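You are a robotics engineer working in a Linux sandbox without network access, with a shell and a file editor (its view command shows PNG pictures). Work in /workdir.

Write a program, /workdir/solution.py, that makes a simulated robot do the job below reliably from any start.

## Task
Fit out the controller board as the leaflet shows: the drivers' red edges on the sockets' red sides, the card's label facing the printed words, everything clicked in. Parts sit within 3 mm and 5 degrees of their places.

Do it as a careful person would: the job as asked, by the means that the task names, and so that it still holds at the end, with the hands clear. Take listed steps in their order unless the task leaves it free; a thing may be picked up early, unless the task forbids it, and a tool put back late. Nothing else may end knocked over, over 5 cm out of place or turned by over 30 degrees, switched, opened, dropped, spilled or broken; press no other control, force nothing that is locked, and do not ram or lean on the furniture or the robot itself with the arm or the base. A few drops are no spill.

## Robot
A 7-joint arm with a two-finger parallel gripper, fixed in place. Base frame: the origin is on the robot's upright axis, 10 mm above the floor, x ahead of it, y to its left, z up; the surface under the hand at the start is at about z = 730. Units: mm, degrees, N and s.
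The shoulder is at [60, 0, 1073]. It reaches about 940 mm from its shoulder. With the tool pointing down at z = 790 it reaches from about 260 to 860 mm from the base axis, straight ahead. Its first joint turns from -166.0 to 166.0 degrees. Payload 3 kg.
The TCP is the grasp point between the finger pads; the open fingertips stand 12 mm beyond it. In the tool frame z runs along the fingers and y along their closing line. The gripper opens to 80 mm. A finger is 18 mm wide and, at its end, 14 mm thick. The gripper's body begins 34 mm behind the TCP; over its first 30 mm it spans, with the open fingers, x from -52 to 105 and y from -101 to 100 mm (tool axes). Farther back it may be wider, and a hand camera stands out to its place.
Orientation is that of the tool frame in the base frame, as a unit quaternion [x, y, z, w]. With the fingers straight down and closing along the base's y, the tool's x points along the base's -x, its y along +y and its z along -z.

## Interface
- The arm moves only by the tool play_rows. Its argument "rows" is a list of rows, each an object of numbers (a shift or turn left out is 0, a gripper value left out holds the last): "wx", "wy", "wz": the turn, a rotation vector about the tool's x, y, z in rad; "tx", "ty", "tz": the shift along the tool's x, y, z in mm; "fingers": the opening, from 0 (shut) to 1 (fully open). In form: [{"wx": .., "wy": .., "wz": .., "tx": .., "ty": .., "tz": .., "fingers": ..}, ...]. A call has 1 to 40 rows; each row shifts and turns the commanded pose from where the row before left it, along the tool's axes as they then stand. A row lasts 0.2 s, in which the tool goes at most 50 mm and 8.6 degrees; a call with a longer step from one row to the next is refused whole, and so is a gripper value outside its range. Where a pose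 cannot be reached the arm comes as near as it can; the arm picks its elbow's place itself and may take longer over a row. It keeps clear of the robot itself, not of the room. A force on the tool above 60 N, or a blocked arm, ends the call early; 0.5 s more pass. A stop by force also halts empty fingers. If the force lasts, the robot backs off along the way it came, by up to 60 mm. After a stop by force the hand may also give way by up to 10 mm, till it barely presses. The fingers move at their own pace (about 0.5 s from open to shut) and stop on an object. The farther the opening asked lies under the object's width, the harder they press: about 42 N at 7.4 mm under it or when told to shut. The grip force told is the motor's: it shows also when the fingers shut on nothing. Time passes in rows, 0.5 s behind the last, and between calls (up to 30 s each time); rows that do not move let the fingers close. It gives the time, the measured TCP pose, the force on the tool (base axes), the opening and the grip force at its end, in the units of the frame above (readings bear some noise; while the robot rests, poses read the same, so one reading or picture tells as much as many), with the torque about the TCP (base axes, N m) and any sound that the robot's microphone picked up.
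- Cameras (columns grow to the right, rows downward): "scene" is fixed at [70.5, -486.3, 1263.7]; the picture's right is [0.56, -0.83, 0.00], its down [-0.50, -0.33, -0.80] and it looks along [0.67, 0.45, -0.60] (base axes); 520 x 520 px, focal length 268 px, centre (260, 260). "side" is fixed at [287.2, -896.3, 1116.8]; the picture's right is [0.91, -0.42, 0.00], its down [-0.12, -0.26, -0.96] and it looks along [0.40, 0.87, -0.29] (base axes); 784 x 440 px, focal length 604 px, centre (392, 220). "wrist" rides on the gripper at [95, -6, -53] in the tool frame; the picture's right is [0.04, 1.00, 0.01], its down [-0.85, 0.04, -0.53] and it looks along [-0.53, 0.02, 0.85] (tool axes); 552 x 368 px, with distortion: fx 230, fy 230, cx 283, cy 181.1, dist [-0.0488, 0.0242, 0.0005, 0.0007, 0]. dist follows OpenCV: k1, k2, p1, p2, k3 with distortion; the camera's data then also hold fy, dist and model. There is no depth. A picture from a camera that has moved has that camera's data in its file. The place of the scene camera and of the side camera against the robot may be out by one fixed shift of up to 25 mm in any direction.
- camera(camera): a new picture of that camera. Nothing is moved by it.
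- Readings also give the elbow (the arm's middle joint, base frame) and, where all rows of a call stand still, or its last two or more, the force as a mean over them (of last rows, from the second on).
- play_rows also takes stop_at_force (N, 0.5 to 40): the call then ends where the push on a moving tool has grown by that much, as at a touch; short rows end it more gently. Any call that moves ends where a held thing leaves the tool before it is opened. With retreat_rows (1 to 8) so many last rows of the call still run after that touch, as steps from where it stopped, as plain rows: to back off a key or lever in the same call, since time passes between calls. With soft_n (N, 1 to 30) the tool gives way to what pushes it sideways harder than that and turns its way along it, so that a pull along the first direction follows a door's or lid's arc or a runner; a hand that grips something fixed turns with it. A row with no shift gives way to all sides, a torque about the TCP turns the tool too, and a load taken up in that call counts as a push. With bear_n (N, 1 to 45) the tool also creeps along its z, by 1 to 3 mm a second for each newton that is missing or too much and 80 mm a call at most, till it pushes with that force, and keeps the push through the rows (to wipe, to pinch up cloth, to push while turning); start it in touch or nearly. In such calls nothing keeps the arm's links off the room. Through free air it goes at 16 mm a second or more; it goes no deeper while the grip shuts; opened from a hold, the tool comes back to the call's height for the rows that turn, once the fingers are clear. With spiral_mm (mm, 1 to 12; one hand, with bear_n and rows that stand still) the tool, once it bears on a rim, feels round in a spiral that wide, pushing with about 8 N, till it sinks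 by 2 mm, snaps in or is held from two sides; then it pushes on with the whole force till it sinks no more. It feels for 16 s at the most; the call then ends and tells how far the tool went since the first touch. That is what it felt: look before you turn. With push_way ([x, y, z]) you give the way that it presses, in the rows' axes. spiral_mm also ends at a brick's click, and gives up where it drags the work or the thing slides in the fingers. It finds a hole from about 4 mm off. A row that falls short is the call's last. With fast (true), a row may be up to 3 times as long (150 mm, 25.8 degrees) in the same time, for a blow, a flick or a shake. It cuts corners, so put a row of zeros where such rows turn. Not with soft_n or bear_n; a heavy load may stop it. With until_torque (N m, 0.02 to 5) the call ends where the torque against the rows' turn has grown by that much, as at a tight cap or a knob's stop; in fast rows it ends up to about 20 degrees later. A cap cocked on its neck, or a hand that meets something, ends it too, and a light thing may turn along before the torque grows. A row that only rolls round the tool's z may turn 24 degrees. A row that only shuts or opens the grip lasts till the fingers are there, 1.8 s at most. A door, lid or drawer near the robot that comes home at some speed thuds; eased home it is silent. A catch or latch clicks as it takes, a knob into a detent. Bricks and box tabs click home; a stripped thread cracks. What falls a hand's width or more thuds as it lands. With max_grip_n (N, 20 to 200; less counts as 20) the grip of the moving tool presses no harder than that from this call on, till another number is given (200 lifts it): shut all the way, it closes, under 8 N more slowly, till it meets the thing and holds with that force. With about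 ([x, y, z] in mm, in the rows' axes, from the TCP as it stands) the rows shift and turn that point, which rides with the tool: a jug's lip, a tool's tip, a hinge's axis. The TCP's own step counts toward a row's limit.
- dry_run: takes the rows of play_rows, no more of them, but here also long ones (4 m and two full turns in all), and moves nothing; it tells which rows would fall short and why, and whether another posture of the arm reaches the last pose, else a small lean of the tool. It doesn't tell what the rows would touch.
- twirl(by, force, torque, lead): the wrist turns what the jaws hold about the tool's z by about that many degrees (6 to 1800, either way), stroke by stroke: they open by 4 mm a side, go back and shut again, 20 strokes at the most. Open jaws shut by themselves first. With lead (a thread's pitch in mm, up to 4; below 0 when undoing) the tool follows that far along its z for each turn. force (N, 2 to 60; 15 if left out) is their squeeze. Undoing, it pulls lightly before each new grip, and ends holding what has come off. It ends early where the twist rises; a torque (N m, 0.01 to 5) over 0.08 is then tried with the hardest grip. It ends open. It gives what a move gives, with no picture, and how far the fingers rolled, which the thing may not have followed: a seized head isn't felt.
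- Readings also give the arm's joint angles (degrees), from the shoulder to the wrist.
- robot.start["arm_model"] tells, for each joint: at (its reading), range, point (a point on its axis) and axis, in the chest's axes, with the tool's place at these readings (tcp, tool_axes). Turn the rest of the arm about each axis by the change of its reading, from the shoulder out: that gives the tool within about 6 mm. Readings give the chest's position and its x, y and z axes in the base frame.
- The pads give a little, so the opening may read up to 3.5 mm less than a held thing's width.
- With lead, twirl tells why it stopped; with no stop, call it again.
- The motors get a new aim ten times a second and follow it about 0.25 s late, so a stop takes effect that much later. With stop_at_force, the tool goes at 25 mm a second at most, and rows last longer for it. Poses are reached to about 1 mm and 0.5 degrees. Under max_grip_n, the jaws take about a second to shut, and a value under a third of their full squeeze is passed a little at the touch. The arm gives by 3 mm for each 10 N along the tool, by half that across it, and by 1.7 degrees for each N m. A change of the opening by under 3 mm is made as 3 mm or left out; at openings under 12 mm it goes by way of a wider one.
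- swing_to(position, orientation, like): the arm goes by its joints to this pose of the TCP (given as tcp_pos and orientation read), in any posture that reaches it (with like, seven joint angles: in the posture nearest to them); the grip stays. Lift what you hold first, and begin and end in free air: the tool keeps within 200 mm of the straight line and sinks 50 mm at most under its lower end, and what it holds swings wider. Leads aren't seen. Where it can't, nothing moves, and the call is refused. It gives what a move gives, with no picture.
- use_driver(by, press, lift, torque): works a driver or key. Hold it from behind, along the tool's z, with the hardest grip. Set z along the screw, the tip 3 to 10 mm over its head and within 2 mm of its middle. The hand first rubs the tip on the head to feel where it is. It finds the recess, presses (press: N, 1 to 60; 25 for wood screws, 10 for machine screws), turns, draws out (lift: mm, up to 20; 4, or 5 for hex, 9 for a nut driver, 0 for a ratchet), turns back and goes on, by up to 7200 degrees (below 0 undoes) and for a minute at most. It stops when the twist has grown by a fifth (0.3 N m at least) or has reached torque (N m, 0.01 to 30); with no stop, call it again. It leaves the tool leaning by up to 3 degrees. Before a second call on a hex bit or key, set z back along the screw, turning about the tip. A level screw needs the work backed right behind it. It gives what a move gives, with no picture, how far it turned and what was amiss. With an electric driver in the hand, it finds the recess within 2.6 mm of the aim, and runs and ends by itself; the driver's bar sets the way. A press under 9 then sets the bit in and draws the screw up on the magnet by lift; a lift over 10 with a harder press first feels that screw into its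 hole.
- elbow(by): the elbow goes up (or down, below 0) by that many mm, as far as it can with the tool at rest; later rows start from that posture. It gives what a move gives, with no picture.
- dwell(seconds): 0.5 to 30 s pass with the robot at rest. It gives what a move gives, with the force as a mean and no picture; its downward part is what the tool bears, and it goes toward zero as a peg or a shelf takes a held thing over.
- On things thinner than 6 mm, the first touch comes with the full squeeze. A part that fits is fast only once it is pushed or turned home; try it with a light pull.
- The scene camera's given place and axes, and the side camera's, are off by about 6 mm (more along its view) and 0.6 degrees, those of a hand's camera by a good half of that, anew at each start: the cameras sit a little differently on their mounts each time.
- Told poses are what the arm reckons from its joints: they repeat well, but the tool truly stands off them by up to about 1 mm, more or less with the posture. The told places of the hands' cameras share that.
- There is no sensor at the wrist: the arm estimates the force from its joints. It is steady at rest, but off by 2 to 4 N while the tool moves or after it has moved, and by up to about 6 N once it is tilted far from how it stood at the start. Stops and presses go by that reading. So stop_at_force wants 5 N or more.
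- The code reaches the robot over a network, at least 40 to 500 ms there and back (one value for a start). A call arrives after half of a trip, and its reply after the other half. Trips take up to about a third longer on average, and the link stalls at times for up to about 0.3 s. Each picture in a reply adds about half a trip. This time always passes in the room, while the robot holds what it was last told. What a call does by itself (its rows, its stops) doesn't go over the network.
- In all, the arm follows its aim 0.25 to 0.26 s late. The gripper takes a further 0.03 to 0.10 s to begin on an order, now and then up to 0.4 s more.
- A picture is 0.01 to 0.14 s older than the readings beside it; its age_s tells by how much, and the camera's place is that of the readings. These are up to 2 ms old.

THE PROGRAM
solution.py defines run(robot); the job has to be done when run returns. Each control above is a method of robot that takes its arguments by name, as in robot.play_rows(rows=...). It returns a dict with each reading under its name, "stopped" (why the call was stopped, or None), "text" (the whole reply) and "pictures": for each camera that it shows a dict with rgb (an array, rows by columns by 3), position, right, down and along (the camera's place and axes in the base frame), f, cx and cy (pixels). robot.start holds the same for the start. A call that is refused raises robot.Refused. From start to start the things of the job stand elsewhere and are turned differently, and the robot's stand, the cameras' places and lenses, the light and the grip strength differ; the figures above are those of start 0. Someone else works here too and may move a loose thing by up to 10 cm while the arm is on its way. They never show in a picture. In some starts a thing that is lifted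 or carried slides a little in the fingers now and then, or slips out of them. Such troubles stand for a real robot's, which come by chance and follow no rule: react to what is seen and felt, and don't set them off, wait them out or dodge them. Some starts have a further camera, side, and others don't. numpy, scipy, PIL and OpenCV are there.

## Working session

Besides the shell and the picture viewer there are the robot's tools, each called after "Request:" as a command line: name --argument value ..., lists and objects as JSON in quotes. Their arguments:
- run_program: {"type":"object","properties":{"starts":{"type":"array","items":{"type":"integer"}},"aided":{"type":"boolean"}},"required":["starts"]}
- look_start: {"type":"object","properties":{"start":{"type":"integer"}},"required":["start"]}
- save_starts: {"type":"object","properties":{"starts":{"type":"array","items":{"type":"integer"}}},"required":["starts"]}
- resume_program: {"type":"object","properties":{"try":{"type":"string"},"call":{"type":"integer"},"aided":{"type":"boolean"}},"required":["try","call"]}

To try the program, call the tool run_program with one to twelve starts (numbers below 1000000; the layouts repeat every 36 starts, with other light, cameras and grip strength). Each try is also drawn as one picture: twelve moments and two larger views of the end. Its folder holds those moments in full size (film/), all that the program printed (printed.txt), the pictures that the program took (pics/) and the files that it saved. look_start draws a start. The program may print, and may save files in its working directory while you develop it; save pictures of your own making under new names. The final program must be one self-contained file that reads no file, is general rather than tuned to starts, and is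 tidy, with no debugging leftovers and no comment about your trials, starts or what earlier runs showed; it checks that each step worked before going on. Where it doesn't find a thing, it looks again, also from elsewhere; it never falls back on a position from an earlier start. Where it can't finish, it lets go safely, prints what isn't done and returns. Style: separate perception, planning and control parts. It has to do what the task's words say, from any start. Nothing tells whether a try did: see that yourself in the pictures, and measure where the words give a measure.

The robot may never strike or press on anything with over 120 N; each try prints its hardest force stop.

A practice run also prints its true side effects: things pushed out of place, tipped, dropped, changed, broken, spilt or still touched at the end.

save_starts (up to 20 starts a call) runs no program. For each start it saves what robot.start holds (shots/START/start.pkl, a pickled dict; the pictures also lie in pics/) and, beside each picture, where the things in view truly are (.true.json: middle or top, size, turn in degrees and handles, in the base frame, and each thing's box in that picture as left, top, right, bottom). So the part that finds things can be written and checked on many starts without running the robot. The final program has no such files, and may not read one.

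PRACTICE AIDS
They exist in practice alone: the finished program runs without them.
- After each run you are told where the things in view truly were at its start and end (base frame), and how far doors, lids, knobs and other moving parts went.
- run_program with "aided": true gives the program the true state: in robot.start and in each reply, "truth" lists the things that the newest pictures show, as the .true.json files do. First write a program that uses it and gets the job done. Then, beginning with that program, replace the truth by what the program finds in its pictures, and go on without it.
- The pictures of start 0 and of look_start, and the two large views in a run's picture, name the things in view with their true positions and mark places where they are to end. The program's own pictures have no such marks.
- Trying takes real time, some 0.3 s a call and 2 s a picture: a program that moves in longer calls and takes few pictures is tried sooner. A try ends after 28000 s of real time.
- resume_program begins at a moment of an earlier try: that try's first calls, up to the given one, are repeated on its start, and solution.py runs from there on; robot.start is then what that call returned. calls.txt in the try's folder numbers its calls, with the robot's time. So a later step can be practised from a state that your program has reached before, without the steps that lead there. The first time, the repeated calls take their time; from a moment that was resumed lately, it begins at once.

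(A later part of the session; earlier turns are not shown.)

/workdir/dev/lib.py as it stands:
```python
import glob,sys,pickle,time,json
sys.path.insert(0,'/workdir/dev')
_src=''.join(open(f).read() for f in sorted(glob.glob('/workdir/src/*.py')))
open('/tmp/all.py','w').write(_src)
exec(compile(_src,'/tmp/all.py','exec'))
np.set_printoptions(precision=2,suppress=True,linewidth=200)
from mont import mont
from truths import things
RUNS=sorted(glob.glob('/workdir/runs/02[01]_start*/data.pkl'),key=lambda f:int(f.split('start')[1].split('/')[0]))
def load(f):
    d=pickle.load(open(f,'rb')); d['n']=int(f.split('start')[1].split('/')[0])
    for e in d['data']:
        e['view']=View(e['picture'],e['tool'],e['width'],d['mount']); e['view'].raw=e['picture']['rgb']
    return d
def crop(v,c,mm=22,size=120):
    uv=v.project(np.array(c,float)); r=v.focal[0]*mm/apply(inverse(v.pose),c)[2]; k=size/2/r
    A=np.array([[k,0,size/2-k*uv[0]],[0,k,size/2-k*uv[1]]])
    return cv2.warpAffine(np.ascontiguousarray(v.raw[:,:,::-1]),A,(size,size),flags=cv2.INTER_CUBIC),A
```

Request:
run_program --starts '[6707,6748,6789,6830,6871,6912,6953,6994,7035,7076,7117,7158]'

```text
start 6707: the program ran to its end; ended at 1560 s after 995 calls; force stops 0; side effects: none; picture: runs/055_start6707/film.png
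truly, at the start (base frame, mm): stepper driver middle [506.0, -23.0, 749.0], turned -105.0 degrees; stepper driver middle [554.0, 69.0, 744.0], turned -80.0 degrees; stepper driver middle [504.0, -357.0, 741.0], turned 28.0 degrees; stepper driver middle [762.0, 10.0, 741.0], turned 65.0 degrees; stepper driver middle [717.0, -98.0, 745.0], turned -126.0 degrees; red fuse middle [678.0, -465.0, 745.0], turned 177.0 degrees; yellow fuse middle [573.0, -386.0, 745.0], turned -85.0 degrees; memory card middle [552.0, -473.0, 757.0], turned 112.0 degrees; two-way terminal plug middle [693.0, -254.0, 749.0], turned -102.0 degrees; four-way terminal plug middle [592.0, -357.0, 749.0], turned -9.0 degrees; fan bracket middle [654.0, 1.0, 758.0], turned 112.0 degrees; controller board middle [594.0, -219.0, 764.0], turned -85.0 degrees
truly, at the end (base frame, mm): stepper driver middle [620.0, -196.0, 765.0], turned -85.0 degrees; stepper driver middle [624.0, -240.0, 765.0], turned -86.0 degrees; stepper driver middle [618.0, -173.0, 765.0], turned -85.0 degrees; stepper driver middle [626.0, -263.0, 765.0], turned -86.0 degrees; stepper driver middle [622.0, -218.0, 765.0], turned -86.0 degrees; red fuse middle [569.0, -159.0, 763.0], turned 95.0 degrees; yellow fuse middle [571.0, -189.0, 763.0], turned 95.0 degrees; memory card middle [574.0, -222.0, 766.0], turned -86.0 degrees; two-way terminal plug middle [576.0, -252.0, 763.0], turned -85.0 degrees; four-way terminal plug middle [579.0, -283.0, 763.0], turned -85.0 degrees; fan bracket middle [622.0, -218.0, 786.0], turned 95.0 degrees; controller board middle [600.0, -220.0, 764.0], turned -85.0 degrees; controller kit board middle [622.0, -219.0, 743.0], turned -85.0 degrees; controller leaflet middle [898.0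, -312.0, 867.0], turned -81.0 degrees
driver 4: the part slipped out; trying again.
All parts are clicked in.

start 6748: the program ran to its end; ended at 1776 s after 1006 calls; force stops 0; side effects: none; picture: runs/055_start6748/film.png
truly, at the start (base frame, mm): stepper driver middle [591.0, -26.0, 754.0], turned -91.0 degrees; stepper driver middle [507.0, -36.0, 751.0], turned 104.0 degrees; stepper driver middle [593.0, 76.0, 745.0], turned 65.0 degrees; stepper driver middle [731.0, -62.0, 750.0], turned -171.0 degrees; stepper driver middle [637.0, -127.0, 754.0], turned 0.0 degrees; red fuse middle [590.0, -560.0, 741.0], turned 97.0 degrees; yellow fuse middle [664.0, -519.0, 749.0], turned -91.0 degrees; memory card middle [515.0, -504.0, 763.0], turned 93.0 degrees; two-way terminal plug middle [697.0, -256.0, 753.0], turned 36.0 degrees; four-way terminal plug middle [683.0, -478.0, 753.0], turned 166.0 degrees; fan bracket middle [684.0, -58.0, 763.0], turned 80.0 degrees
truly, at the end (base frame, mm): stepper driver middle [617.0, -262.0, 770.0], turned -93.0 degrees; stepper driver middle [618.0, -239.0, 770.0], turned -92.0 degrees; stepper driver middle [615.0, -307.0, 770.0], turned -92.0 degrees; stepper driver middle [616.0, -284.0, 770.0], turned -92.0 degrees; stepper driver middle [619.0, -216.0, 770.0], turned -92.0 degrees; red fuse middle [570.0, -195.0, 768.0], turned 88.0 degrees; yellow fuse middle [569.0, -225.0, 768.0], turned 88.0 degrees; memory card middle [567.0, -260.0, 772.0], turned -92.0 degrees; two-way terminal plug middle [566.0, -290.0, 768.0], turned -92.0 degrees; four-way terminal plug middle [565.0, -322.0, 768.0], turned -92.0 degrees; fan bracket middle [617.0, -262.0, 792.0], turned 88.0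 degrees; controller board middle [594.0, -261.0, 770.0], turned -92.0 degrees; controller kit board middle [616.0, -261.0, 748.0], turned -92.0 degrees; controller leaflet middle [874.0, -404.0, 871.0], turned -105.0 degrees
driver 1: the fingers did not close on the part as planned; trying again.
All parts are clicked in.

start 6789: the program ran to its end; ended at 1601 s after 956 calls; force stops 0; side effects: none; picture: runs/055_start6789/film.png
truly, at the start (base frame, mm): stepper driver middle [578.0, -125.0, 756.0], turned 177.0 degrees; stepper driver middle [540.0, -231.0, 756.0], turned -25.0 degrees; stepper driver middle [455.0, -259.0, 748.0], turned -117.0 degrees; stepper driver middle [706.0, -303.0, 750.0], turned 23.0 degrees; stepper driver middle [529.0, -555.0, 756.0], turned -145.0 degrees; red fuse middle [582.0, -657.0, 752.0], turned -92.0 degrees; yellow fuse middle [431.0, -587.0, 743.0], turned 5.0 degrees; memory card middle [456.0, -629.0, 765.0], turned 82.0 degrees; two-way terminal plug middle [643.0, -391.0, 756.0], turned -101.0 degrees; four-way terminal plug middle [580.0, -615.0, 756.0], turned -71.0 degrees; fan bracket middle [652.0, -213.0, 766.0], turned -97.0 degrees; yellow towel middle [685.0, 91.0, 766.0], its own corners [[727.0, 187.0, 749.0], [618.0, 118.0, 742.0], [646.0, -27.0, 744.0], [740.0, 132.0, 757.0]], 20% lying open
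truly, at the end (base frame, mm): stepper driver middle [573.0, -417.0, 772.0], turned -96.0 degrees; stepper driver middle [575.0, -395.0, 772.0], turned -97.0 degrees; stepper driver middle [580.0, -350.0, 772.0], turned -97.0 degrees; stepper driver middle [570.0, -439.0, 772.0], turned -97.0 degrees; stepper driver middle [578.0, -372.0, 772.0], turned -97.0 degrees; red fuse middle [534.0, -326.0, 770.0], turned 83.0 degrees; yellow fuse middle [531.0, -356.0, 770.0], turned 83.0 degrees; memory card middle [527.0, -389.0, 774.0], turned -97.0 degrees; two-way terminal plug middle [523.0, -419.0, 770.0], turned -97.0 degrees; four-way terminal plug middle [520.0, -451.0, 770.0], turned 84.0 degrees; fan bracket middle [575.0, -395.0, 794.0], turned -96.0 degrees; controller board middle [553.0, -392.0, 772.0], turned -97.0 degrees; controller kit board middle [575.0, -394.0, 750.0], turned -97.0 degrees; controller leaflet middle [849.0, -533.0, 874.0], turned -96.0 degrees
the four-way plug: the part slipped out; trying again.
All parts are clicked in.

start 6830: the program ran to its end; ended at 1681 s after 884 calls; force stops 0; side effects: none; picture: runs/055_start6830/film.png
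truly, at the start (base frame, mm): stepper driver middle [411.0, 503.0, 763.0], turned 17.0 degrees; stepper driver middle [413.0, 598.0, 756.0], turned 129.0 degrees; stepper driver middle [427.0, 340.0, 754.0], turned -126.0 degrees; stepper driver middle [438.0, 462.0, 767.0], turned -41.0 degrees; stepper driver middle [689.0, 391.0, 763.0], turned 18.0 degrees; red fuse middle [721.0, 158.0, 758.0], turned 90.0 degrees; yellow fuse middle [674.0, 134.0, 758.0], turned 115.0 degrees; memory card middle [734.0, 89.0, 772.0], turned 134.0 degrees; two-way terminal plug middle [712.0, 340.0, 762.0], turned 46.0 degrees; four-way terminal plug middle [849.0, 183.0, 762.0], turned 8.0 degrees; fan bracket middle [508.0, 510.0, 773.0], turned -66.0 degrees; controller board middle [592.0, 318.0, 779.0], turned -46.0 degrees; controller kit board middle [609.0, 335.0, 756.0], turned -46.0 degrees
truly, at the end (base frame, mm): stepper driver middle [627.0, 317.0, 779.0], turned -47.0 degrees; stepper driver middle [644.0, 300.0, 779.0], turned -47.0 degrees; stepper driver middle [578.0, 369.0, 779.0], turned -46.0 degrees; stepper driver middle [594.0, 352.0, 779.0], turned -46.0 degrees; stepper driver middle [611.0, 335.0, 779.0], turned -46.0 degrees; red fuse middle [527.0, 348.0, 777.0], turned 134.0 degrees; yellow fuse middle [549.0, 325.0, 777.0], turned 134.0 degrees; memory card middle [573.0, 299.0, 781.0], turned -46.0 degrees; two-way terminal plug middle [595.0, 276.0, 777.0], turned 134.0 degrees; four-way terminal plug middle [619.0, 251.0, 777.0], turned 133.0 degrees; fan bracket middle [611.0, 335.0, 803.0], turned -46.0 degrees; controller board middle [593.0, 318.0, 779.0], turned -46.0 degrees; controller kit board middle [611.0, 335.0, 756.0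], turned -46.0 degrees; controller leaflet middle [852.0, 457.0, 879.0], turned -36.0 degrees
All parts are clicked in.

start 6871: the program ran to its end; ended at 1722 s after 1089 calls; force stops 1, the hardest at 85 N; side effects: none; picture: runs/055_start6871/film.png
truly, at the start (base frame, mm): stepper driver middle [479.0, 72.0, 754.0], turned -23.0 degrees; stepper driver middle [614.0, 169.0, 749.0], turned -26.0 degrees; stepper driver middle [543.0, 106.0, 754.0], turned -115.0 degrees; stepper driver middle [714.0, 68.0, 749.0], turned -67.0 degrees; stepper driver middle [676.0, -115.0, 754.0], turned 160.0 degrees; red fuse middle [539.0, -335.0, 749.0], turned -26.0 degrees; yellow fuse middle [496.0, -23.0, 749.0], turned 5.0 degrees; memory card middle [569.0, -402.0, 762.0], turned 104.0 degrees; two-way terminal plug middle [691.0, -271.0, 753.0], turned -55.0 degrees; four-way terminal plug middle [543.0, -273.0, 753.0], turned -78.0 degrees; fan bracket middle [627.0, 84.0, 763.0], turned -96.0 degrees; controller board middle [584.0, -134.0, 769.0], turned -83.0 degrees; controller kit board middle [607.0, -131.0, 747.0], turned -83.0 degrees; yellow towel middle [603.0, 365.0, 763.0], its own corners [[621.0, 469.0, 746.0], [530.0, 377.0, 739.0], [591.0, 242.0, 741.0], [646.0, 419.0, 753.0]], 20% lying open
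truly, at the end (base frame, mm): stepper driver middle [607.0, -108.0, 769.0], turned -83.0 degrees; stepper driver middle [615.0, -177.0, 769.0], turned -82.0 degrees; stepper driver middle [610.0, -131.0, 769.0], turned -83.0 degrees; stepper driver middle [612.0, -154.0, 769.0], turned -83.0 degrees; stepper driver middle [604.0, -85.0, 769.0], turned -83.0 degrees; red fuse middle [552.0, -72.0, 767.0], turned 97.0 degrees; yellow fuse middle [556.0, -102.0, 767.0], turned -83.0 degrees; memory card middle [560.0, -137.0, 771.0], turned -83.0 degrees; two-way terminal plug middle [564.0, -167.0, 768.0], turned 97.0 degrees; four-way terminal plug middle [568.0, -200.0, 768.0], turned 97.0 degrees; fan bracket middle [610.0, -131.0, 792.0], turned -83.0 degrees; controller board middle [587.0, -134.0, 769.0], turned -83.0 degrees; controller kit board middle [609.0, -131.0, 747.0], turned -83.0 degrees; controller leaflet middle [882.0, -201.0, 871.0], turned -81.0 degrees
driver 2: the part slipped out; trying again.
driver 3: the part slipped out; trying again.
driver 4: the part slipped out; trying again.
the two-way plug: the part slipped out; trying again.
All parts are clicked in.

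start 6912: the program ran to its end; ended at 1607 s after 976 calls; force stops 0; side effects: none; picture: runs/055_start6912/film.png
truly, at the start (base frame, mm): stepper driver middle [591.0, 70.0, 747.0], turned -66.0 degrees; stepper driver middle [533.0, 21.0, 747.0], turned -44.0 degrees; stepper driver middle [542.0, 166.0, 747.0], turned -162.0 degrees; stepper driver middle [716.0, -66.0, 747.0], turned -6.0 degrees; stepper driver middle [717.0, -124.0, 747.0], turned -1.0 degrees; red fuse middle [696.0, -381.0, 742.0], turned -145.0 degrees; yellow fuse middle [577.0, -365.0, 742.0], turned 138.0 degrees; memory card middle [618.0, -364.0, 755.0], turned -97.0 degrees; two-way terminal plug middle [716.0, -242.0, 746.0], turned 22.0 degrees; four-way terminal plug middle [552.0, -268.0, 746.0], turned -116.0 degrees; fan bracket middle [689.0, 106.0, 753.0], turned 129.0 degrees; controller board middle [620.0, -116.0, 763.0], turned -84.0 degrees; controller kit board middle [644.0, -114.0, 740.0], turned -84.0 degrees
truly, at the end (base frame, mm): stepper driver middle [648.0, -138.0, 763.0], turned -85.0 degrees; stepper driver middle [644.0, -90.0, 763.0], turned -85.0 degrees; stepper driver middle [651.0, -162.0, 763.0], turned -84.0 degrees; stepper driver middle [646.0, -114.0, 763.0], turned -85.0 degrees; stepper driver middle [642.0, -67.0, 763.0], turned -84.0 degrees; red fuse middle [588.0, -52.0, 761.0], turned 95.0 degrees; yellow fuse middle [591.0, -84.0, 761.0], turned 95.0 degrees; memory card middle [595.0, -119.0, 765.0], turned -84.0 degrees; two-way terminal plug middle [598.0, -151.0, 761.0], turned 95.0 degrees; four-way terminal plug middle [601.0, -184.0, 761.0], turned 96.0 degrees; fan bracket middle [646.0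, -114.0, 786.0], turned -84.0 degrees; controller board middle [622.0, -116.0, 763.0], turned -85.0 degrees; controller kit board middle [646.0, -114.0, 740.0], turned -84.0 degrees; controller leaflet middle [936.0, -234.0, 863.0], turned -77.0 degrees
All parts are clicked in.

start 6953: the program ran to its end; ended at 1507 s after 973 calls; force stops 1, the hardest at 62 N; side effects: none; picture: runs/055_start6953/film.png
truly, at the start (base frame, mm): stepper driver middle [568.0, -53.0, 740.0], turned -90.0 degrees; stepper driver middle [459.0, -279.0, 744.0], turned -163.0 degrees; stepper driver middle [561.0, -170.0, 748.0], turned 168.0 degrees; stepper driver middle [712.0, -337.0, 742.0], turned 33.0 degrees; stepper driver middle [652.0, -387.0, 748.0], turned 52.0 degrees; red fuse middle [459.0, -606.0, 736.0], turned 119.0 degrees; yellow fuse middle [457.0, -233.0, 736.0], turned -94.0 degrees; memory card middle [531.0, -580.0, 757.0], turned 81.0 degrees; two-way terminal plug middle [720.0, -490.0, 740.0], turned 87.0 degrees; four-way terminal plug middle [491.0, -526.0, 748.0], turned 98.0 degrees; fan bracket middle [640.0, -158.0, 758.0], turned 112.0 degrees; yellow towel middle [662.0, 134.0, 758.0], its own corners [[696.0, 233.0, 742.0], [593.0, 156.0, 734.0], [631.0, 14.0, 736.0], [713.0, 180.0, 749.0]], 20% lying open
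truly, at the end (base frame, mm): stepper driver middle [591.0, -404.0, 764.0], turned -93.0 degrees; stepper driver middle [595.0, -316.0, 764.0], turned -92.0 degrees; stepper driver middle [593.0, -360.0, 764.0], turned -92.0 degrees; stepper driver middle [592.0, -382.0, 764.0], turned -92.0 degrees; stepper driver middle [594.0, -338.0, 764.0], turned -92.0 degrees; red fuse middle [547.0, -295.0, 762.0], turned 88.0 degrees; yellow fuse middle [546.0, -325.0, 762.0], turned 88.0 degrees; memory card middle [545.0, -358.0, 765.0], turned -93.0 degrees; two-way terminal plug middle [543.0, -388.0, 762.0], turned 88.0 degrees; four-way terminal plug middle [542.0, -419.0, 762.0], turned 88.0 degrees; fan bracket middle [593.0, -360.0, 785.0], turned 88.0 degrees; controller board middle [570.0, -359.0, 764.0], turned -92.0 degrees; controller kit board middle [593.0, -360.0, 742.0], turned -92.0 degrees; controller leaflet middle [851.0, -412.0, 866.0], turned -90.0 degrees
driver 3: the part slipped out; trying again.
driver 5: the part slipped out; trying again.
All parts are clicked in.

start 6994: the program ran to its end; ended at 1751 s after 1059 calls; force stops 0; side effects: none; picture: runs/055_start6994/film.png
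truly, at the start (base frame, mm): stepper driver middle [815.0, 250.0, 744.0], turned -13.0 degrees; stepper driver middle [656.0, 123.0, 751.0], turned 40.0 degrees; stepper driver middle [586.0, -126.0, 746.0], turned 113.0 degrees; stepper driver middle [853.0, 155.0, 746.0], turned -34.0 degrees; stepper driver middle [806.0, 6.0, 751.0], turned -96.0 degrees; red fuse middle [732.0, -258.0, 746.0], turned -12.0 degrees; yellow fuse middle [793.0, -256.0, 746.0], turned 169.0 degrees; memory card middle [630.0, -260.0, 759.0], turned 94.0 degrees; two-way terminal plug middle [742.0, -197.0, 750.0], turned -110.0 degrees; four-way terminal plug middle [671.0, -139.0, 750.0], turned 60.0 degrees; fan bracket middle [754.0, 189.0, 760.0], turned -87.0 degrees
truly, at the end (base frame, mm): stepper driver middle [713.0, -55.0, 767.0], turned -87.0 degrees; stepper driver middle [710.0, 15.0, 767.0], turned -87.0 degrees; stepper driver middle [708.0, 38.0, 767.0], turned -87.0 degrees; stepper driver middle [712.0, -32.0, 767.0], turned -87.0 degrees; stepper driver middle [711.0, -8.0, 767.0], turned -87.0 degrees; red fuse middle [657.0, 55.0, 765.0], turned -87.0 degrees; yellow fuse middle [658.0, 24.0, 765.0], turned -87.0 degrees; memory card middle [660.0, -11.0, 769.0], turned -87.0 degrees; two-way terminal plug middle [662.0, -42.0, 765.0], turned -87.0 degrees; four-way terminal plug middle [664.0, -76.0, 765.0], turned -87.0 degrees; fan bracket middle [711.0, -8.0, 790.0], turned 93.0 degrees; controller board middle [687.0, -10.0, 767.0], turned -87.0 degrees; controller kit board middle [710.0, -8.0, 744.0], turned -87.0 degrees; controller leaflet middle [964.0, -147.0, 868.0], turned -83.0 degrees
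driver 2: the fingers did not close on the part as planned; trying again.
driver 3: the part slipped out; trying again.
driver 3: the part slipped out; trying again.
the card: the part slipped out; trying again.
All parts are clicked in.

start 7035: the program ran to its end; ended at 1602 s after 899 calls; force stops 0; side effects: none; picture: runs/055_start7035/film.png
truly, at the start (base frame, mm): stepper driver middle [370.0, 568.0, 762.0], turned 9.0 degrees; stepper driver middle [383.0, 376.0, 753.0], turned -138.0 degrees; stepper driver middle [343.0, 446.0, 759.0], turned -29.0 degrees; stepper driver middle [449.0, 524.0, 762.0], turned -23.0 degrees; stepper driver middle [550.0, 610.0, 753.0], turned 43.0 degrees; red fuse middle [812.0, 258.0, 757.0], turned -20.0 degrees; yellow fuse middle [667.0, 157.0, 749.0], turned 159.0 degrees; memory card middle [732.0, 184.0, 770.0], turned 140.0 degrees; two-way terminal plug middle [710.0, 464.0, 753.0], turned 167.0 degrees; four-way terminal plug middle [610.0, 213.0, 757.0], turned -112.0 degrees; fan bracket middle [469.0, 580.0, 771.0], turned 146.0 degrees
truly, at the end (base frame, mm): stepper driver middle [601.0, 379.0, 778.0], turned -41.0 degrees; stepper driver middle [549.0, 423.0, 778.0], turned -40.0 degrees; stepper driver middle [567.0, 409.0, 778.0], turned -41.0 degrees; stepper driver middle [584.0, 394.0, 778.0], turned -40.0 degrees; stepper driver middle [618.0, 365.0, 778.0], turned -41.0 degrees; red fuse middle [503.0, 398.0, 776.0], turned 140.0 degrees; yellow fuse middle [526.0, 379.0, 776.0], turned -40.0 degrees; memory card middle [552.0, 357.0, 779.0], turned -41.0 degrees; two-way terminal plug middle [575.0, 337.0, 776.0], turned 140.0 degrees; four-way terminal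 plug middle [599.0, 316.0, 776.0], turned 140.0 degrees; fan bracket middle [584.0, 394.0, 800.0], turned -40.0 degrees; controller board middle [569.0, 377.0, 777.0], turned -40.0 degrees; controller kit board middle [584.0, 393.0, 756.0], turned -40.0 degrees; controller leaflet middle [817.0, 528.0, 879.0], turned -43.0 degrees
driver 1: the fingers did not close on the part as planned; trying again.
All parts are clicked in.

start 7076: the program ran to its end; ended at 1406 s after 931 calls; force stops 0; side effects: none; picture: runs/055_start7076/film.png
truly, at the start (base frame, mm): stepper driver middle [321.0, -374.0, 748.0], turned 145.0 degrees; stepper driver middle [457.0, -340.0, 753.0], turned -170.0 degrees; stepper driver middle [382.0, -365.0, 753.0], turned 127.0 degrees; stepper driver middle [402.0, -458.0, 753.0], turned -148.0 degrees; stepper driver middle [438.0, -571.0, 753.0], turned -162.0 degrees; red fuse middle [232.0, -791.0, 749.0], turned 76.0 degrees; yellow fuse middle [119.0, -622.0, 740.0], turned -42.0 degrees; memory card middle [143.0, -714.0, 762.0], turned 35.0 degrees; two-way terminal plug middle [306.0, -669.0, 753.0], turned -4.0 degrees; four-way terminal plug middle [176.0, -578.0, 753.0], turned 158.0 degrees; fan bracket middle [493.0, -435.0, 763.0], turned -129.0 degrees; controller board middle [309.0, -536.0, 769.0], turned -129.0 degrees; controller kit board middle [328.0, -550.0, 747.0], turned -129.0 degrees
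truly, at the end (base frame, mm): stepper driver middle [358.0, -517.0, 769.0], turned -129.0 degrees; stepper driver middle [300.0, -589.0, 769.0], turned -129.0 degrees; stepper driver middle [329.0, -553.0, 769.0], turned -129.0 degrees; stepper driver middle [343.0, -535.0, 769.0], turned -129.0 degrees; stepper driver middle [314.0, -571.0, 769.0], turned -129.0 degrees; red fuse middle [330.0, -470.0, 767.0], turned 51.0 degrees; yellow fuse middle [311.0, -494.0, 767.0], turned 51.0 degrees; memory card middle [289.0, -522.0, 771.0], turned -128.0 degrees; two-way terminal plug middle [270.0, -546.0, 767.0], turned -128.0 degrees; four-way terminal plug middle [250.0, -572.0, 767.0], turned -128.0 degrees; fan bracket middle [329.0, -553.0, 792.0], turned -129.0 degrees; controller board middle [310.0, -539.0, 769.0], turned -129.0 degrees; controller kit board middle [329.0, -552.0, 747.0], turned -129.0 degrees; controller leaflet middle [448.0, -792.0, 870.0], turned -133.0 degrees
All parts are clicked in.

start 7117: the program ran to its end; ended at 1330 s after 907 calls; force stops 1, the hardest at 60 N; side effects: none; picture: runs/055_start7117/film.png
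truly, at the start (base frame, mm): stepper driver middle [356.0, 394.0, 754.0], turned 19.0 degrees; stepper driver middle [403.0, 536.0, 763.0], turned 153.0 degrees; stepper driver middle [651.0, 182.0, 763.0], turned -171.0 degrees; stepper driver middle [610.0, 562.0, 759.0], turned -5.0 degrees; stepper driver middle [643.0, 430.0, 763.0], turned -10.0 degrees; red fuse middle [786.0, 179.0, 758.0], turned -21.0 degrees; yellow fuse middle [822.0, 191.0, 758.0], turned -59.0 degrees; memory card middle [759.0, 124.0, 772.0], turned 152.0 degrees; two-way terminal plug middle [709.0, 342.0, 763.0], turned -75.0 degrees; four-way terminal plug middle [816.0, 237.0, 763.0], turned 33.0 degrees; fan bracket middle [484.0, 524.0, 773.0], turned -58.0 degrees; yellow towel middle [268.0, 718.0, 772.0], its own corners [[212.0, 806.0, 756.0], [207.0, 678.0, 748.0], [342.0, 619.0, 750.0], [264.0, 786.0, 763.0]], 20% lying open
truly, at the end (base frame, mm): stepper driver middle [588.0, 369.0, 779.0], turned -41.0 degrees; stepper driver middle [624.0, 338.0, 779.0], turned -41.0 degrees; stepper driver middle [571.0, 384.0, 779.0], turned -41.0 degrees; stepper driver middle [641.0, 323.0, 779.0], turned -41.0 degrees; stepper driver middle [606.0, 354.0, 779.0], turned -41.0 degrees; red fuse middle [523.0, 359.0, 777.0], turned 139.0 degrees; yellow fuse middle [547.0, 338.0, 777.0], turned -41.0 degrees; memory card middle [573.0, 316.0, 781.0], turned -41.0 degrees; two-way terminal plug middle [596.0, 295.0, 777.0], turned -41.0 degrees; four-way terminal plug middle [621.0, 273.0, 777.0], turned -41.0 degrees; fan bracket middle [606.0, 354.0, 802.0], turned -41.0 degrees; controller board middle [591.0, 336.0, 779.0], turned -41.0 degrees; controller kit board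 middle [606.0, 354.0, 757.0], turned -41.0 degrees; controller leaflet middle [872.0, 471.0, 880.0], turned -42.0 degrees
All parts are clicked in.

start 7158: the program ran to its end; ended at 3759 s after 2429 calls; force stops 0; side effects: none; picture: runs/055_start7158/film.png
truly, at the start (base frame, mm): stepper driver middle [524.0, 417.0, 753.0], turned -121.0 degrees; stepper driver middle [472.0, 359.0, 756.0], turned -136.0 degrees; stepper driver middle [615.0, 504.0, 744.0], turned -4.0 degrees; stepper driver middle [795.0, 283.0, 753.0], turned -34.0 degrees; stepper driver middle [612.0, 341.0, 753.0], turned -71.0 degrees; red fuse middle [898.0, 114.0, 748.0], turned 132.0 degrees; yellow fuse middle [590.0, 317.0, 748.0], turned -29.0 degrees; memory card middle [805.0, 20.0, 762.0], turned 148.0 degrees; two-way terminal plug middle [782.0, 252.0, 752.0], turned -63.0 degrees; four-way terminal plug middle [873.0, 59.0, 752.0], turned 78.0 degrees; fan bracket middle [607.0, 419.0, 763.0], turned 134.0 degrees
truly, at the end (base frame, mm): stepper driver middle [721.0, 222.0, 769.0], turned -46.0 degrees; stepper driver middle [689.0, 255.0, 769.0], turned -46.0 degrees; stepper driver middle [737.0, 205.0, 769.0], turned -46.0 degrees; stepper driver middle [705.0, 238.0, 769.0], turned -46.0 degrees; stepper driver middle [673.0, 271.0, 769.0], turned -46.0 degrees; red fuse middle [401.0, 292.0, 740.0], turned -137.0 degrees; yellow fuse middle [510.0, 172.0, 740.0], turned 41.0 degrees; memory card middle [669.0, 203.0, 771.0], turned -46.0 degrees; two-way terminal plug middle [690.0, 181.0, 767.0], turned -46.0 degrees; four-way terminal plug middle [713.0, 158.0, 767.0], turned -46.0 degrees; fan bracket middle [705.0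, 238.0, 791.0], turned 134.0 degrees; controller board middle [688.0, 222.0, 769.0], turned -46.0 degrees; controller kit board middle [704.0, 238.0, 747.0], turned -46.0 degrees; controller leaflet middle [1004.0, 295.0, 870.0], turned -51.0 degrees
the yellow fuse: the fingers did not close on the part as planned; trying again.
Not done: the red fuse, the yellow fuse
```

View /workdir/runs/055_start7158/film.png

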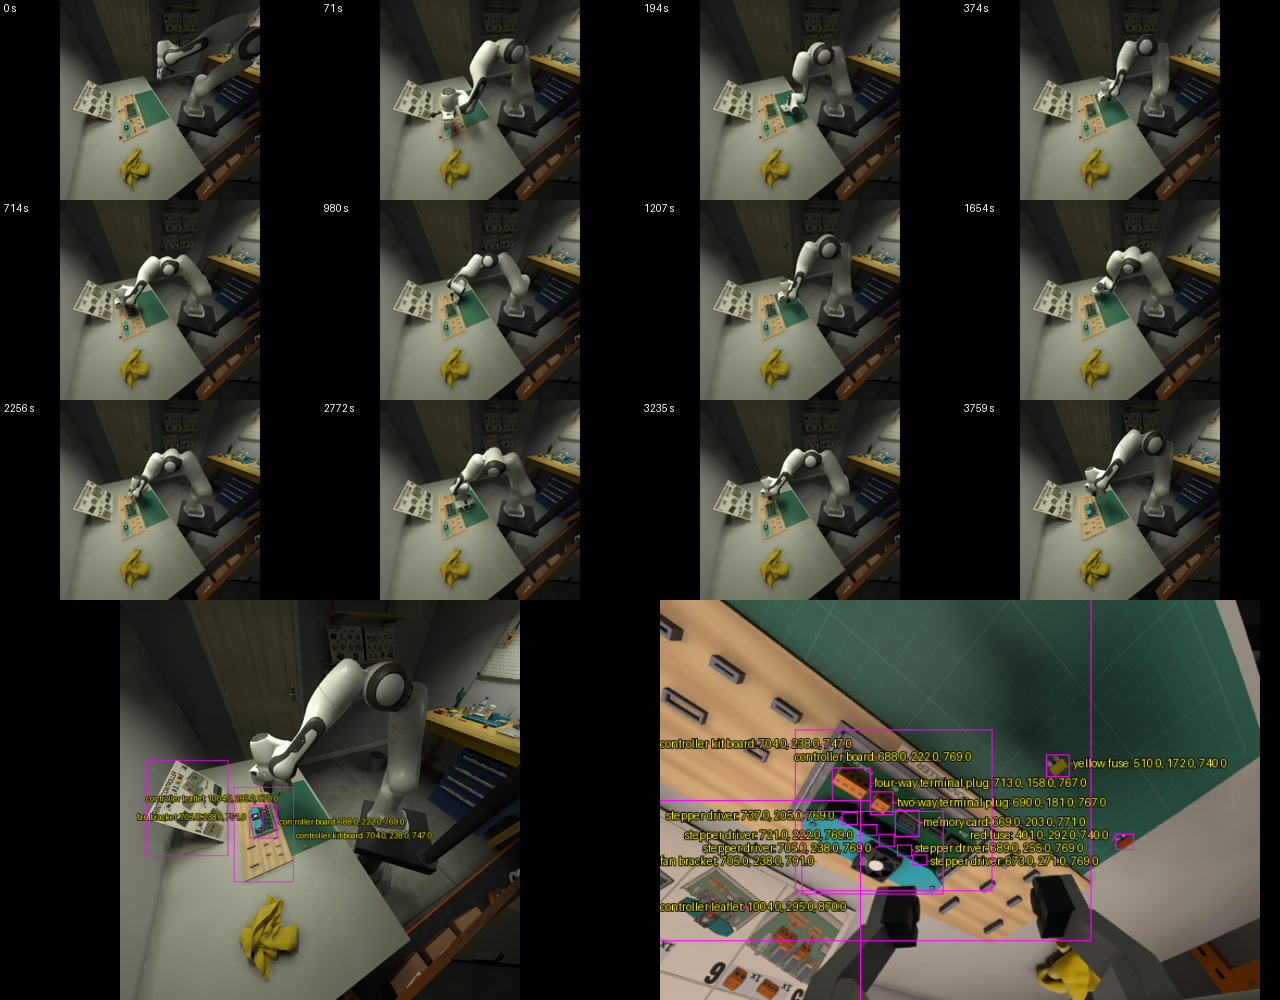

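```bash
cd /workdir; ls runs/055_start7158/pics | wc -l; ls runs/055_start7158/pics | sed -n '1,4p;140,150p'; grep -n "FUSE_STANDS\|CARD_STAND" src/*.py; grep -c camera runs/055_start7158/calls.txt; grep camera runs/055_start7158/calls.txt | sed -n '60,100p' | awk '{printf "%s ", $1}'; cat dev/mont.py; cat dev/py; sed -n 1,40p dev/ev.py
```

```text
584
000_scene.json
000_scene.png
000_side.json
000_side.png
1361_wrist.png
1363_wrist.json
1363_wrist.png
1379_wrist.json
1379_wrist.png
1381_wrist.json
1381_wrist.png
138_wrist.json
138_wrist.png
1395_wrist.json
1395_wrist.png
src/10_drawings.py:18:FUSE_STANDS = [(150, -41, 7.9), (205, -41, 7.9)]
src/10_drawings.py:19:CARD_STAND = (262, -41, 0)
src/10_drawings.py:29:    holders = [((24, 10), (16.8, 2.2), z, x, y) for x, y, z in FUSE_STANDS]
src/10_drawings.py:30:    holders += [((32, 10), (26.2, 3.1), 9.8, *CARD_STAND[:2]),
src/35_world.py:67:        places = {"fuse": FUSE_STANDS, "card": [CARD_STAND]}.get(kind, [])
289
386 395 398 409 411 439 441 443 445 457 465 467 477 486 489 501 503 532 534 536 538 553 561 563 577 579 605 607 609 611 624 633 636 652 654 746 748 761 771 773 788 import sys,cv2,numpy as np,pickle
def load(f):
    if f.endswith('.pkl'):
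        d=pickle.load(open(f,'rb')); d=d['pictures'] if 'pictures' in d else {'w':d}
        return list(d.values())[0]['rgb'][:,:,::-1].copy()
    return cv2.imread(f)
def mont(ims,cols,out):
    h=max(i.shape[0] for i in ims); w=max(i.shape[1] for i in ims)
    rows=-(-len(ims)//cols); M=np.zeros((rows*h,cols*w,3),np.uint8)
    for k,i in enumerate(ims): M[k//cols*h:k//cols*h+i.shape[0],k%cols*w:k%cols*w+i.shape[1]]=i
    cv2.imwrite(out,M)
if __name__=='__main__':
    out,cols,sc,rot=sys.argv[1],int(sys.argv[2]),float(sys.argv[3]),int(sys.argv[4])
    ims=[]
    for f in sys.argv[5:]:
        c=None
        if ':' in f: f,c=f.split(':'); c=list(map(int,c.split(',')))
        i=load(f)
        if c: i=i[c[1]:c[3],c[0]:c[2]]
        if rot: i=i[::-1,::-1]
        ims.append(cv2.resize(i,None,fx=sc,fy=sc,interpolation=cv2.INTER_CUBIC if sc>1 else cv2.INTER_AREA))
    mont(ims,cols,out)
#!/bin/bash
PYTHONPATH=$PYTHONPATH:/workdir/dev OMP_NUM_THREADS=1 OPENBLAS_NUM_THREADS=1 exec python "$@"
from lib import *
class Run:
    def __init__(s,name):
        s.dir=glob.glob(f'/workdir/runs/{name}')[0]; s.d=d=pickle.load(open(s.dir+'/data.pkl','rb')); s.cache={}; s.events=d['events']
    def view(s,i):
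        if i not in s.cache:
            e=s.d['views'][i]; p=dict(e['picture']); p['rgb']=cv2.imdecode(p['rgb'],1)
            v=View(p,e['tool'],e['width'],s.d['mount']); v.raw=p['rgb']; v.i=i; v.truth=e['truth']; s.cache[i]=v
            if len(s.cache)>40: s.cache.pop(next(iter(s.cache)))
        return s.cache[i]
    def world(s,k):
        st=s.events[k]['state']; d=s.d
        if not hasattr(s,'w'):
            w=World.__new__(World); w.scale,w.table=d['scale'],d['table']; w.palette=Palette.__new__(Palette); vars(w.palette).update(d['palette'])
            w.kit,w.board=Thing(Shape(draw_kit(),w.scale,2.5)),Thing(Shape(draw_controller(),w.scale,2.0)); w.leaflet=Thing(Shape(draw_leaflet(),1.0,50))
            w.parts,w.seats=list_kit(w.scale); s.w=w
        w=s.w; w.kit.pose,w.board.pose,w.leaflet.pose=st['kit'],st['board'],st['leaflet']
        w.heaps=Thing(Shape(([(None,b) for b in st['heaps'][0]],[]),1.0),st['heaps'][1]) if st['heaps'] else Thing(None)
        for p,(T,r,se) in zip(w.parts,st['parts']): p.pose,p.resting,p.seated=T,r,se
        for se,i in zip(w.seats,st.get('seats',[None]*11)): se.part=None if i is None else w.parts[i]
        return w
    def ev(s,k):
        e=s.events[k]; w=s.world(k); return e,w,w.parts[e['part']],[s.view(i) for i in e.get('views',[])]
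def draw(v,shape,T,mm=22,size=200,col=(0,255,0),c=None,plain=False):
    im,A=crop(v,apply(T,shape.middle) if c is None else c,mm,size)
    if not plain:
        m=EdgeMatch(v,shape,T,1.5)
        for p in v.project(apply(T,m.points))@A[:,:2].T+A[:,2]: cv2.circle(im,tuple(np.int32(p*4)),2,col,-1,cv2.LINE_AA,2)
    return im
def grid(ims,n,f='/tmp/o.png'):
    h,w=ims[0].shape[:2]; ims=list(ims)+[np.zeros_like(ims[0])]*(-len(ims)%n)
    cv2.imwrite(f,np.vstack([np.hstack(ims[i:i+n]) for i in range(0,len(ims),n)]))
def label(im,t): cv2.putText(im,str(t),(2,12),0,0.42,(255,255,255),2); cv2.putText(im,str(t),(2,12),0,0.42,(0,0,0),1); return im
if __name__=='__main__':
    r=Run(sys.argv[1]); ims=[]; plain='-p' in sys.argv
    for k in [int(a) for a in sys.argv[2:] if a[0]!='-']:
        e,w,part,vs=r.ev(k)
        for v in vs:
            T=v.tool@e['pose'] if e['what']=='hold' else e['pose']
            ims.append(label(draw(v,part.shape,T,max(22,part.shape.radius*1.3),240,plain=plain),f'e{k} v{v.i}'))
```

Request:
save_starts --starts '[7158]'

```text
shots/7158: start.pkl, pics/000_scene.true.json, pics/000_wrist.true.json, pics/000_side.true.json
```

```bash
cd /workdir && cat src/40_arm_model.py; cat dev/near3.py; sed -n 1,60p src/10_drawings.py; grep -n "def hand" -A12 src/00_head.py | head -50
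```

```text
# ======================================================================================
# Planning: the arm's reach and the hand's ways
# ======================================================================================

DOWN = pose(np.diag([-1.0, 1.0, -1.0]))


def hand(at, yaw, tilt=0.0):
    """The tool pointing down, turned by yaw; a tilt above 0 lowers its camera side."""
    return shift(at) @ turn(EZ, yaw) @ DOWN @ turn(EY, -tilt)


def eye_at(eye, yaw, tilt, bracket):
    """The tool pose that has the camera, which sits at bracket in the tool frame, at a point."""
    return hand(eye, yaw, tilt) @ shift(-bracket)


def raised(T, by):
    return shift(0, 0, by) @ T


def hand_yaw(T):
    """The tool's yaw, counted the way round that the last joint allows."""
    middle = heading(T[:3, 3]) + 45
    return middle + wrap(heading(T[:3, 1]) - 90 - middle)


def between(A, B, step=40.0, degrees=8.0):
    """Poses on the straight way from A to B, without A."""
    yaw_a, yaw_b = hand_yaw(A), hand_yaw(B)
    lean_a, lean_b = (turn(EZ, -yaw_a) @ A)[:3, :3], (turn(EZ, -yaw_b) @ B)[:3, :3]
    lean, way = rotvec(lean_a.T @ lean_b), B[:3, 3] - A[:3, 3]
    swing = np.linalg.norm(np.degrees(lean_a @ lean) + EZ * (yaw_b - yaw_a))
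    count = max(1, int(np.ceil(max(np.linalg.norm(way) / step, swing / degrees))))
    shares = np.arange(1, count + 1) / count
    rots = [turn(EZ, yaw_a + f * (yaw_b - yaw_a))[:3, :3] @ lean_a @ cv2.Rodrigues(f * lean)[0] for f in shares]
    return [pose(rot, A[:3, 3] + f * way) for rot, f in zip(rots, shares)]


class Kinematics:
    """The arm's joints and links, from the model that the robot gives."""

    def __init__(self, start):
        model = start["arm_model"]
        chest = pose(np.transpose(start["chest axes"]), start["chest position"])
        self.rest, self.limits = np.array(model["at"], float), np.array(model["range"], float)
        self.points, self.axes = apply(chest, model["point"]), unit(model["axis"]) @ chest[:3, :3].T
        self.tool = chest @ pose(Rotation.from_matrix(np.transpose(model["tool_axes"])).as_matrix(), model["tcp"])

    def forward(self, joints):
        """The tool's pose, and a point on each joint's axis with that axis."""
        rot, at = np.eye(3), np.zeros(3)
        points, axes = [], []
        for point, axis, change in zip(self.points, self.axes, np.radians(joints - self.rest)):
            points.append(rot @ point + at)
            axes.append(rot @ axis)
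            rot = rot @ cv2.Rodrigues(axis * change)[0]
            at = points[-1] - rot @ point
        return pose(rot, at) @ self.tool, np.array(points), np.array(axes)

    def forearm(self, joints):
        """Points that enclose the forearm with room to spare; its end bulges to one side."""
        _, points, axes = self.forward(joints)
        along, aside = unit(points[3] - points[5]), axes[5]
        centres = points[5] + np.dot([(0, 0), (0, 70), (120, 0), (120, 55), (240, 0)], [along, aside])
        return (centres[:, None] + 80 * sphere_points(60)).reshape(-1, 3)

    def room(self, joints):
        """How far the joints are from their ends at least."""
        return min((joints - self.limits[:, 0]).min(), (self.limits[:, 1] - joints).min())

    def stretch(self, T):
        """The least distance of the wrist from the shoulder for a tool pose, as a share of the arm's length."""
        way = T[..., :3, 3] - 207 * T[..., :3, 2] - self.points[1]
        along = (way * T[..., :3, 2]).sum(-1)
        return np.hypot(along, np.sqrt(np.maximum((way ** 2).sum(-1) - along ** 2, 0)) - 88) / 719

    def shortfall(self, joints, T):
        """What is missing to a tool pose, and how each joint moves the tool; 300 mm count as one radian."""
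        now, points, axes = self.forward(joints)
        error = np.r_[(T[:3, 3] - now[:3, 3]) / 300, cv2.Rodrigues(T[:3, :3] @ now[:3, :3].T)[0][:, 0]]
        return error, np.c_[np.cross(axes, now[:3, 3] - points) / 300, axes].T

    def checked(self, joints, T, room):
        there = np.less(gap(self.forward(joints)[0], T), (1.5, 0.5)).all()
        return joints if there and self.room(joints) > room else None

    def posture(self, T):
        """Joint angles for a tool pose with the elbow up and room to the joints' limits, or None."""
        if self.stretch(T) > 0.985:
            return None
        way = heading(T[:3, 3] - 207 * T[:3, 2] - self.points[0])
        joints = np.array([way, 25, 0, 105, 0, 50, way - hand_yaw(T)])
        pull = np.array([0, 0, 3e-3, 0, 2e-4, 0, 0])
        for ease in (1,) * 9 + (0.1, 0.01, 0.0, 0.0):
            error, slopes = self.shortfall(joints, T)
            step = np.linalg.solve(slopes.T @ slopes + np.diag(ease * (pull + 0.005) + 1e-5),
                                   slopes.T @ error - ease * pull * np.radians(joints))
            joints = joints + np.degrees(step) * min(1, 0.6 / (np.abs(step).max() + 1e-9))
        return self.checked(joints, T, 8)

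    def follow(self, joints, T):
        """The joint angles that a row to a pose close by leads to, or None if it would fall short."""
        free = np.ones(len(joints), bool)
        for _ in range(5):
            error, slopes = self.shortfall(joints, T)
            slopes = slopes * free
            wanted = joints + np.degrees(slopes.T @ np.linalg.solve(slopes @ slopes.T + 5e-4 * np.eye(6), error))
            joints = np.clip(wanted, *(self.limits + [3, -3]).T)
            free &= joints == wanted
        return self.checked(joints, T, 0)
from ev import *
r=Run('049_start4067'); e,w,part,vs=r.ev(45); part.resting=True; K=Kinematics(r.d['start']); P=Planner(K,w)
A=hand(apply(w.kit.pose,(0,-60,120)),0); q=K.posture(A); rng=np.random.default_rng(0); m=apply(e['pose'],part.shape.middle)
for rr in (260,285,310,335,360,385):
    out=[]
    for a in (-5,-25,-45,-60):
        part.pose=shift(*apply(turn(EZ,a),(rr,0,m[2])))@turn(EZ,rng.uniform(0,360))@shift(-m)@e['pose']
        V=next(P.viewpoints(part.middle,0),None); ok=V and [P.route(q,A,T) for T in V]
        g,why=P.plan(part,w.seats[2]); rt=back=None
        if g and ok and all(ok):
            rt=P.route(ok[1][-1].joints,V[1],raised(g.tool,27)); back=rt and P.route(K.posture(raised(g.tool,46)),raised(g.tool,46),raised(P.place(part,g,w.seats[2],why,Terrain(w,part)).tool,14))
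        out.append((bool(ok and all(ok)),V and int(angle(V[0][:3,2],-EZ)),why,bool(rt),bool(back)))
    print(rr,out)


# ======================================================================================
# The kit's drawings, at nominal size; the true scale is measured.
# Kit frame: origin on the wood under the controller's middle, y away from the printed words.
# Part frames: z up and axes as the kit's when the part is seated.
# ======================================================================================

COLOURS = {
    "wood": (205, 163, 115), "table": (150, 150, 150), "mat": (55, 105, 72), "pcb": (22, 85, 42),
    "grey": (95, 95, 100), "black": (35, 35, 37), "steel": (170, 170, 170), "white": (215, 215, 210),
    "red": (185, 38, 42), "orange": (225, 110, 30), "yellow": (215, 170, 35), "gold": (190, 150, 65),
    "blue": (25, 85, 175), "navy": (25, 42, 100), "teal": (35, 150, 145), "label": (190, 190, 190),
}

USUAL_SCALE = 0.965
DRIVER_SOCKETS = [(x, 24) for x in (-48, -24, 0, 24, 48)]
FUSE_STANDS = [(150, -41, 7.9), (205, -41, 7.9)]
CARD_STAND = (262, -41, 0)


def draw_kit():
    """Blocks (material, box) and further lines of the wooden board with its holders."""
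    blocks = [("wood", box((598, 219), (-9, 0), 0, 24))]
    blocks += [("grey", box((214, 130), (0, 4.9)))]
    blocks += [("grey", box((9.5, 23.8), (0, 7.7), x, y))
               for x, y in ((-250, -41), (-200, -41), (-150, -41), (-225, 14), (-165, 14))]
    blocks += [("grey", box((7.9, 39.8), (0, 9.7), x, 84)) for x in (-250, -150)]
    holders = [((24, 10), (16.8, 2.2), z, x, y) for x, y, z in FUSE_STANDS]
    holders += [((32, 10), (26.2, 3.1), 9.8, *CARD_STAND[:2]),
                ((21.3, 14.3), (16.5, 9.5), 4.8, 160, 17), ((36.3, 14.3), (31.5, 9.5), 4.8, 230, 17)]
    blocks += [("grey", box(size, (0, z), x, y)) for size, _, z, x, y in holders]
    return blocks, [line for _, slot, z, x, y in holders for line in rim(slot, z, x, y)]


def draw_controller():
    blocks = [("pcb", box((179.8, 99.8), (4.9, 9.4))),
              ("black", box((13.8, 13.8), (9.4, 11), -18, -6)), ("black", box((7.6, 7.6), (9.4, 11), 22, -6))]
    lines = []
    for x, y in DRIVER_SOCKETS:
        for side, material in ((-1, "red"), (1, "black")):
            blocks.append((material, box((9.9, 24.2), (9.4, 18), x + side * 4.95, y)))
            lines += rim((2.7, 20.6), 18, x + side * 6.35, y)
        blocks.append((None, box((6, 6), (9.4, 18), x, 43)))
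    for material, size, slot, z, x in (("black", (24, 11), (16.1, 2.2), 18.4, -68),
                                       ("black", (24, 11), (16.1, 2.2), 18.4, -36),
                                       ("steel", (30.2, 8.3), (26.1, 4.2), 22.5, 0),
                                       ("orange", (19.2, 12.3), (14.2, 7.3), 18.4, 32),
                                       ("orange", (34.2, 12.3), (29.2, 7.3), 18.4, 66)):
        blocks.append((material, box(size, (9.4, z), x, -28)))
        lines += rim(slot, z, x, -28)
    for side in (-1, 1):
        blocks += [(None, box((11, 11), (9.4, 39.5), side * 74, 24)), (None, box((5, 5), (39.5, 47), side * 74, 24)),
                   (None, box((2, 116), (4.9, 14), side * 99))]
    return blocks, lines


def draw_driver():
    blocks = [("white", box((15.2, 20.3), (0, 1.6))), ("blue", box((9, 14), (1.6, 14.5))),
              ("red", box((2.2, 20.4), (0, 1.7), -6.6)), ("black", box((7, 7), (-1, 0)))]
```

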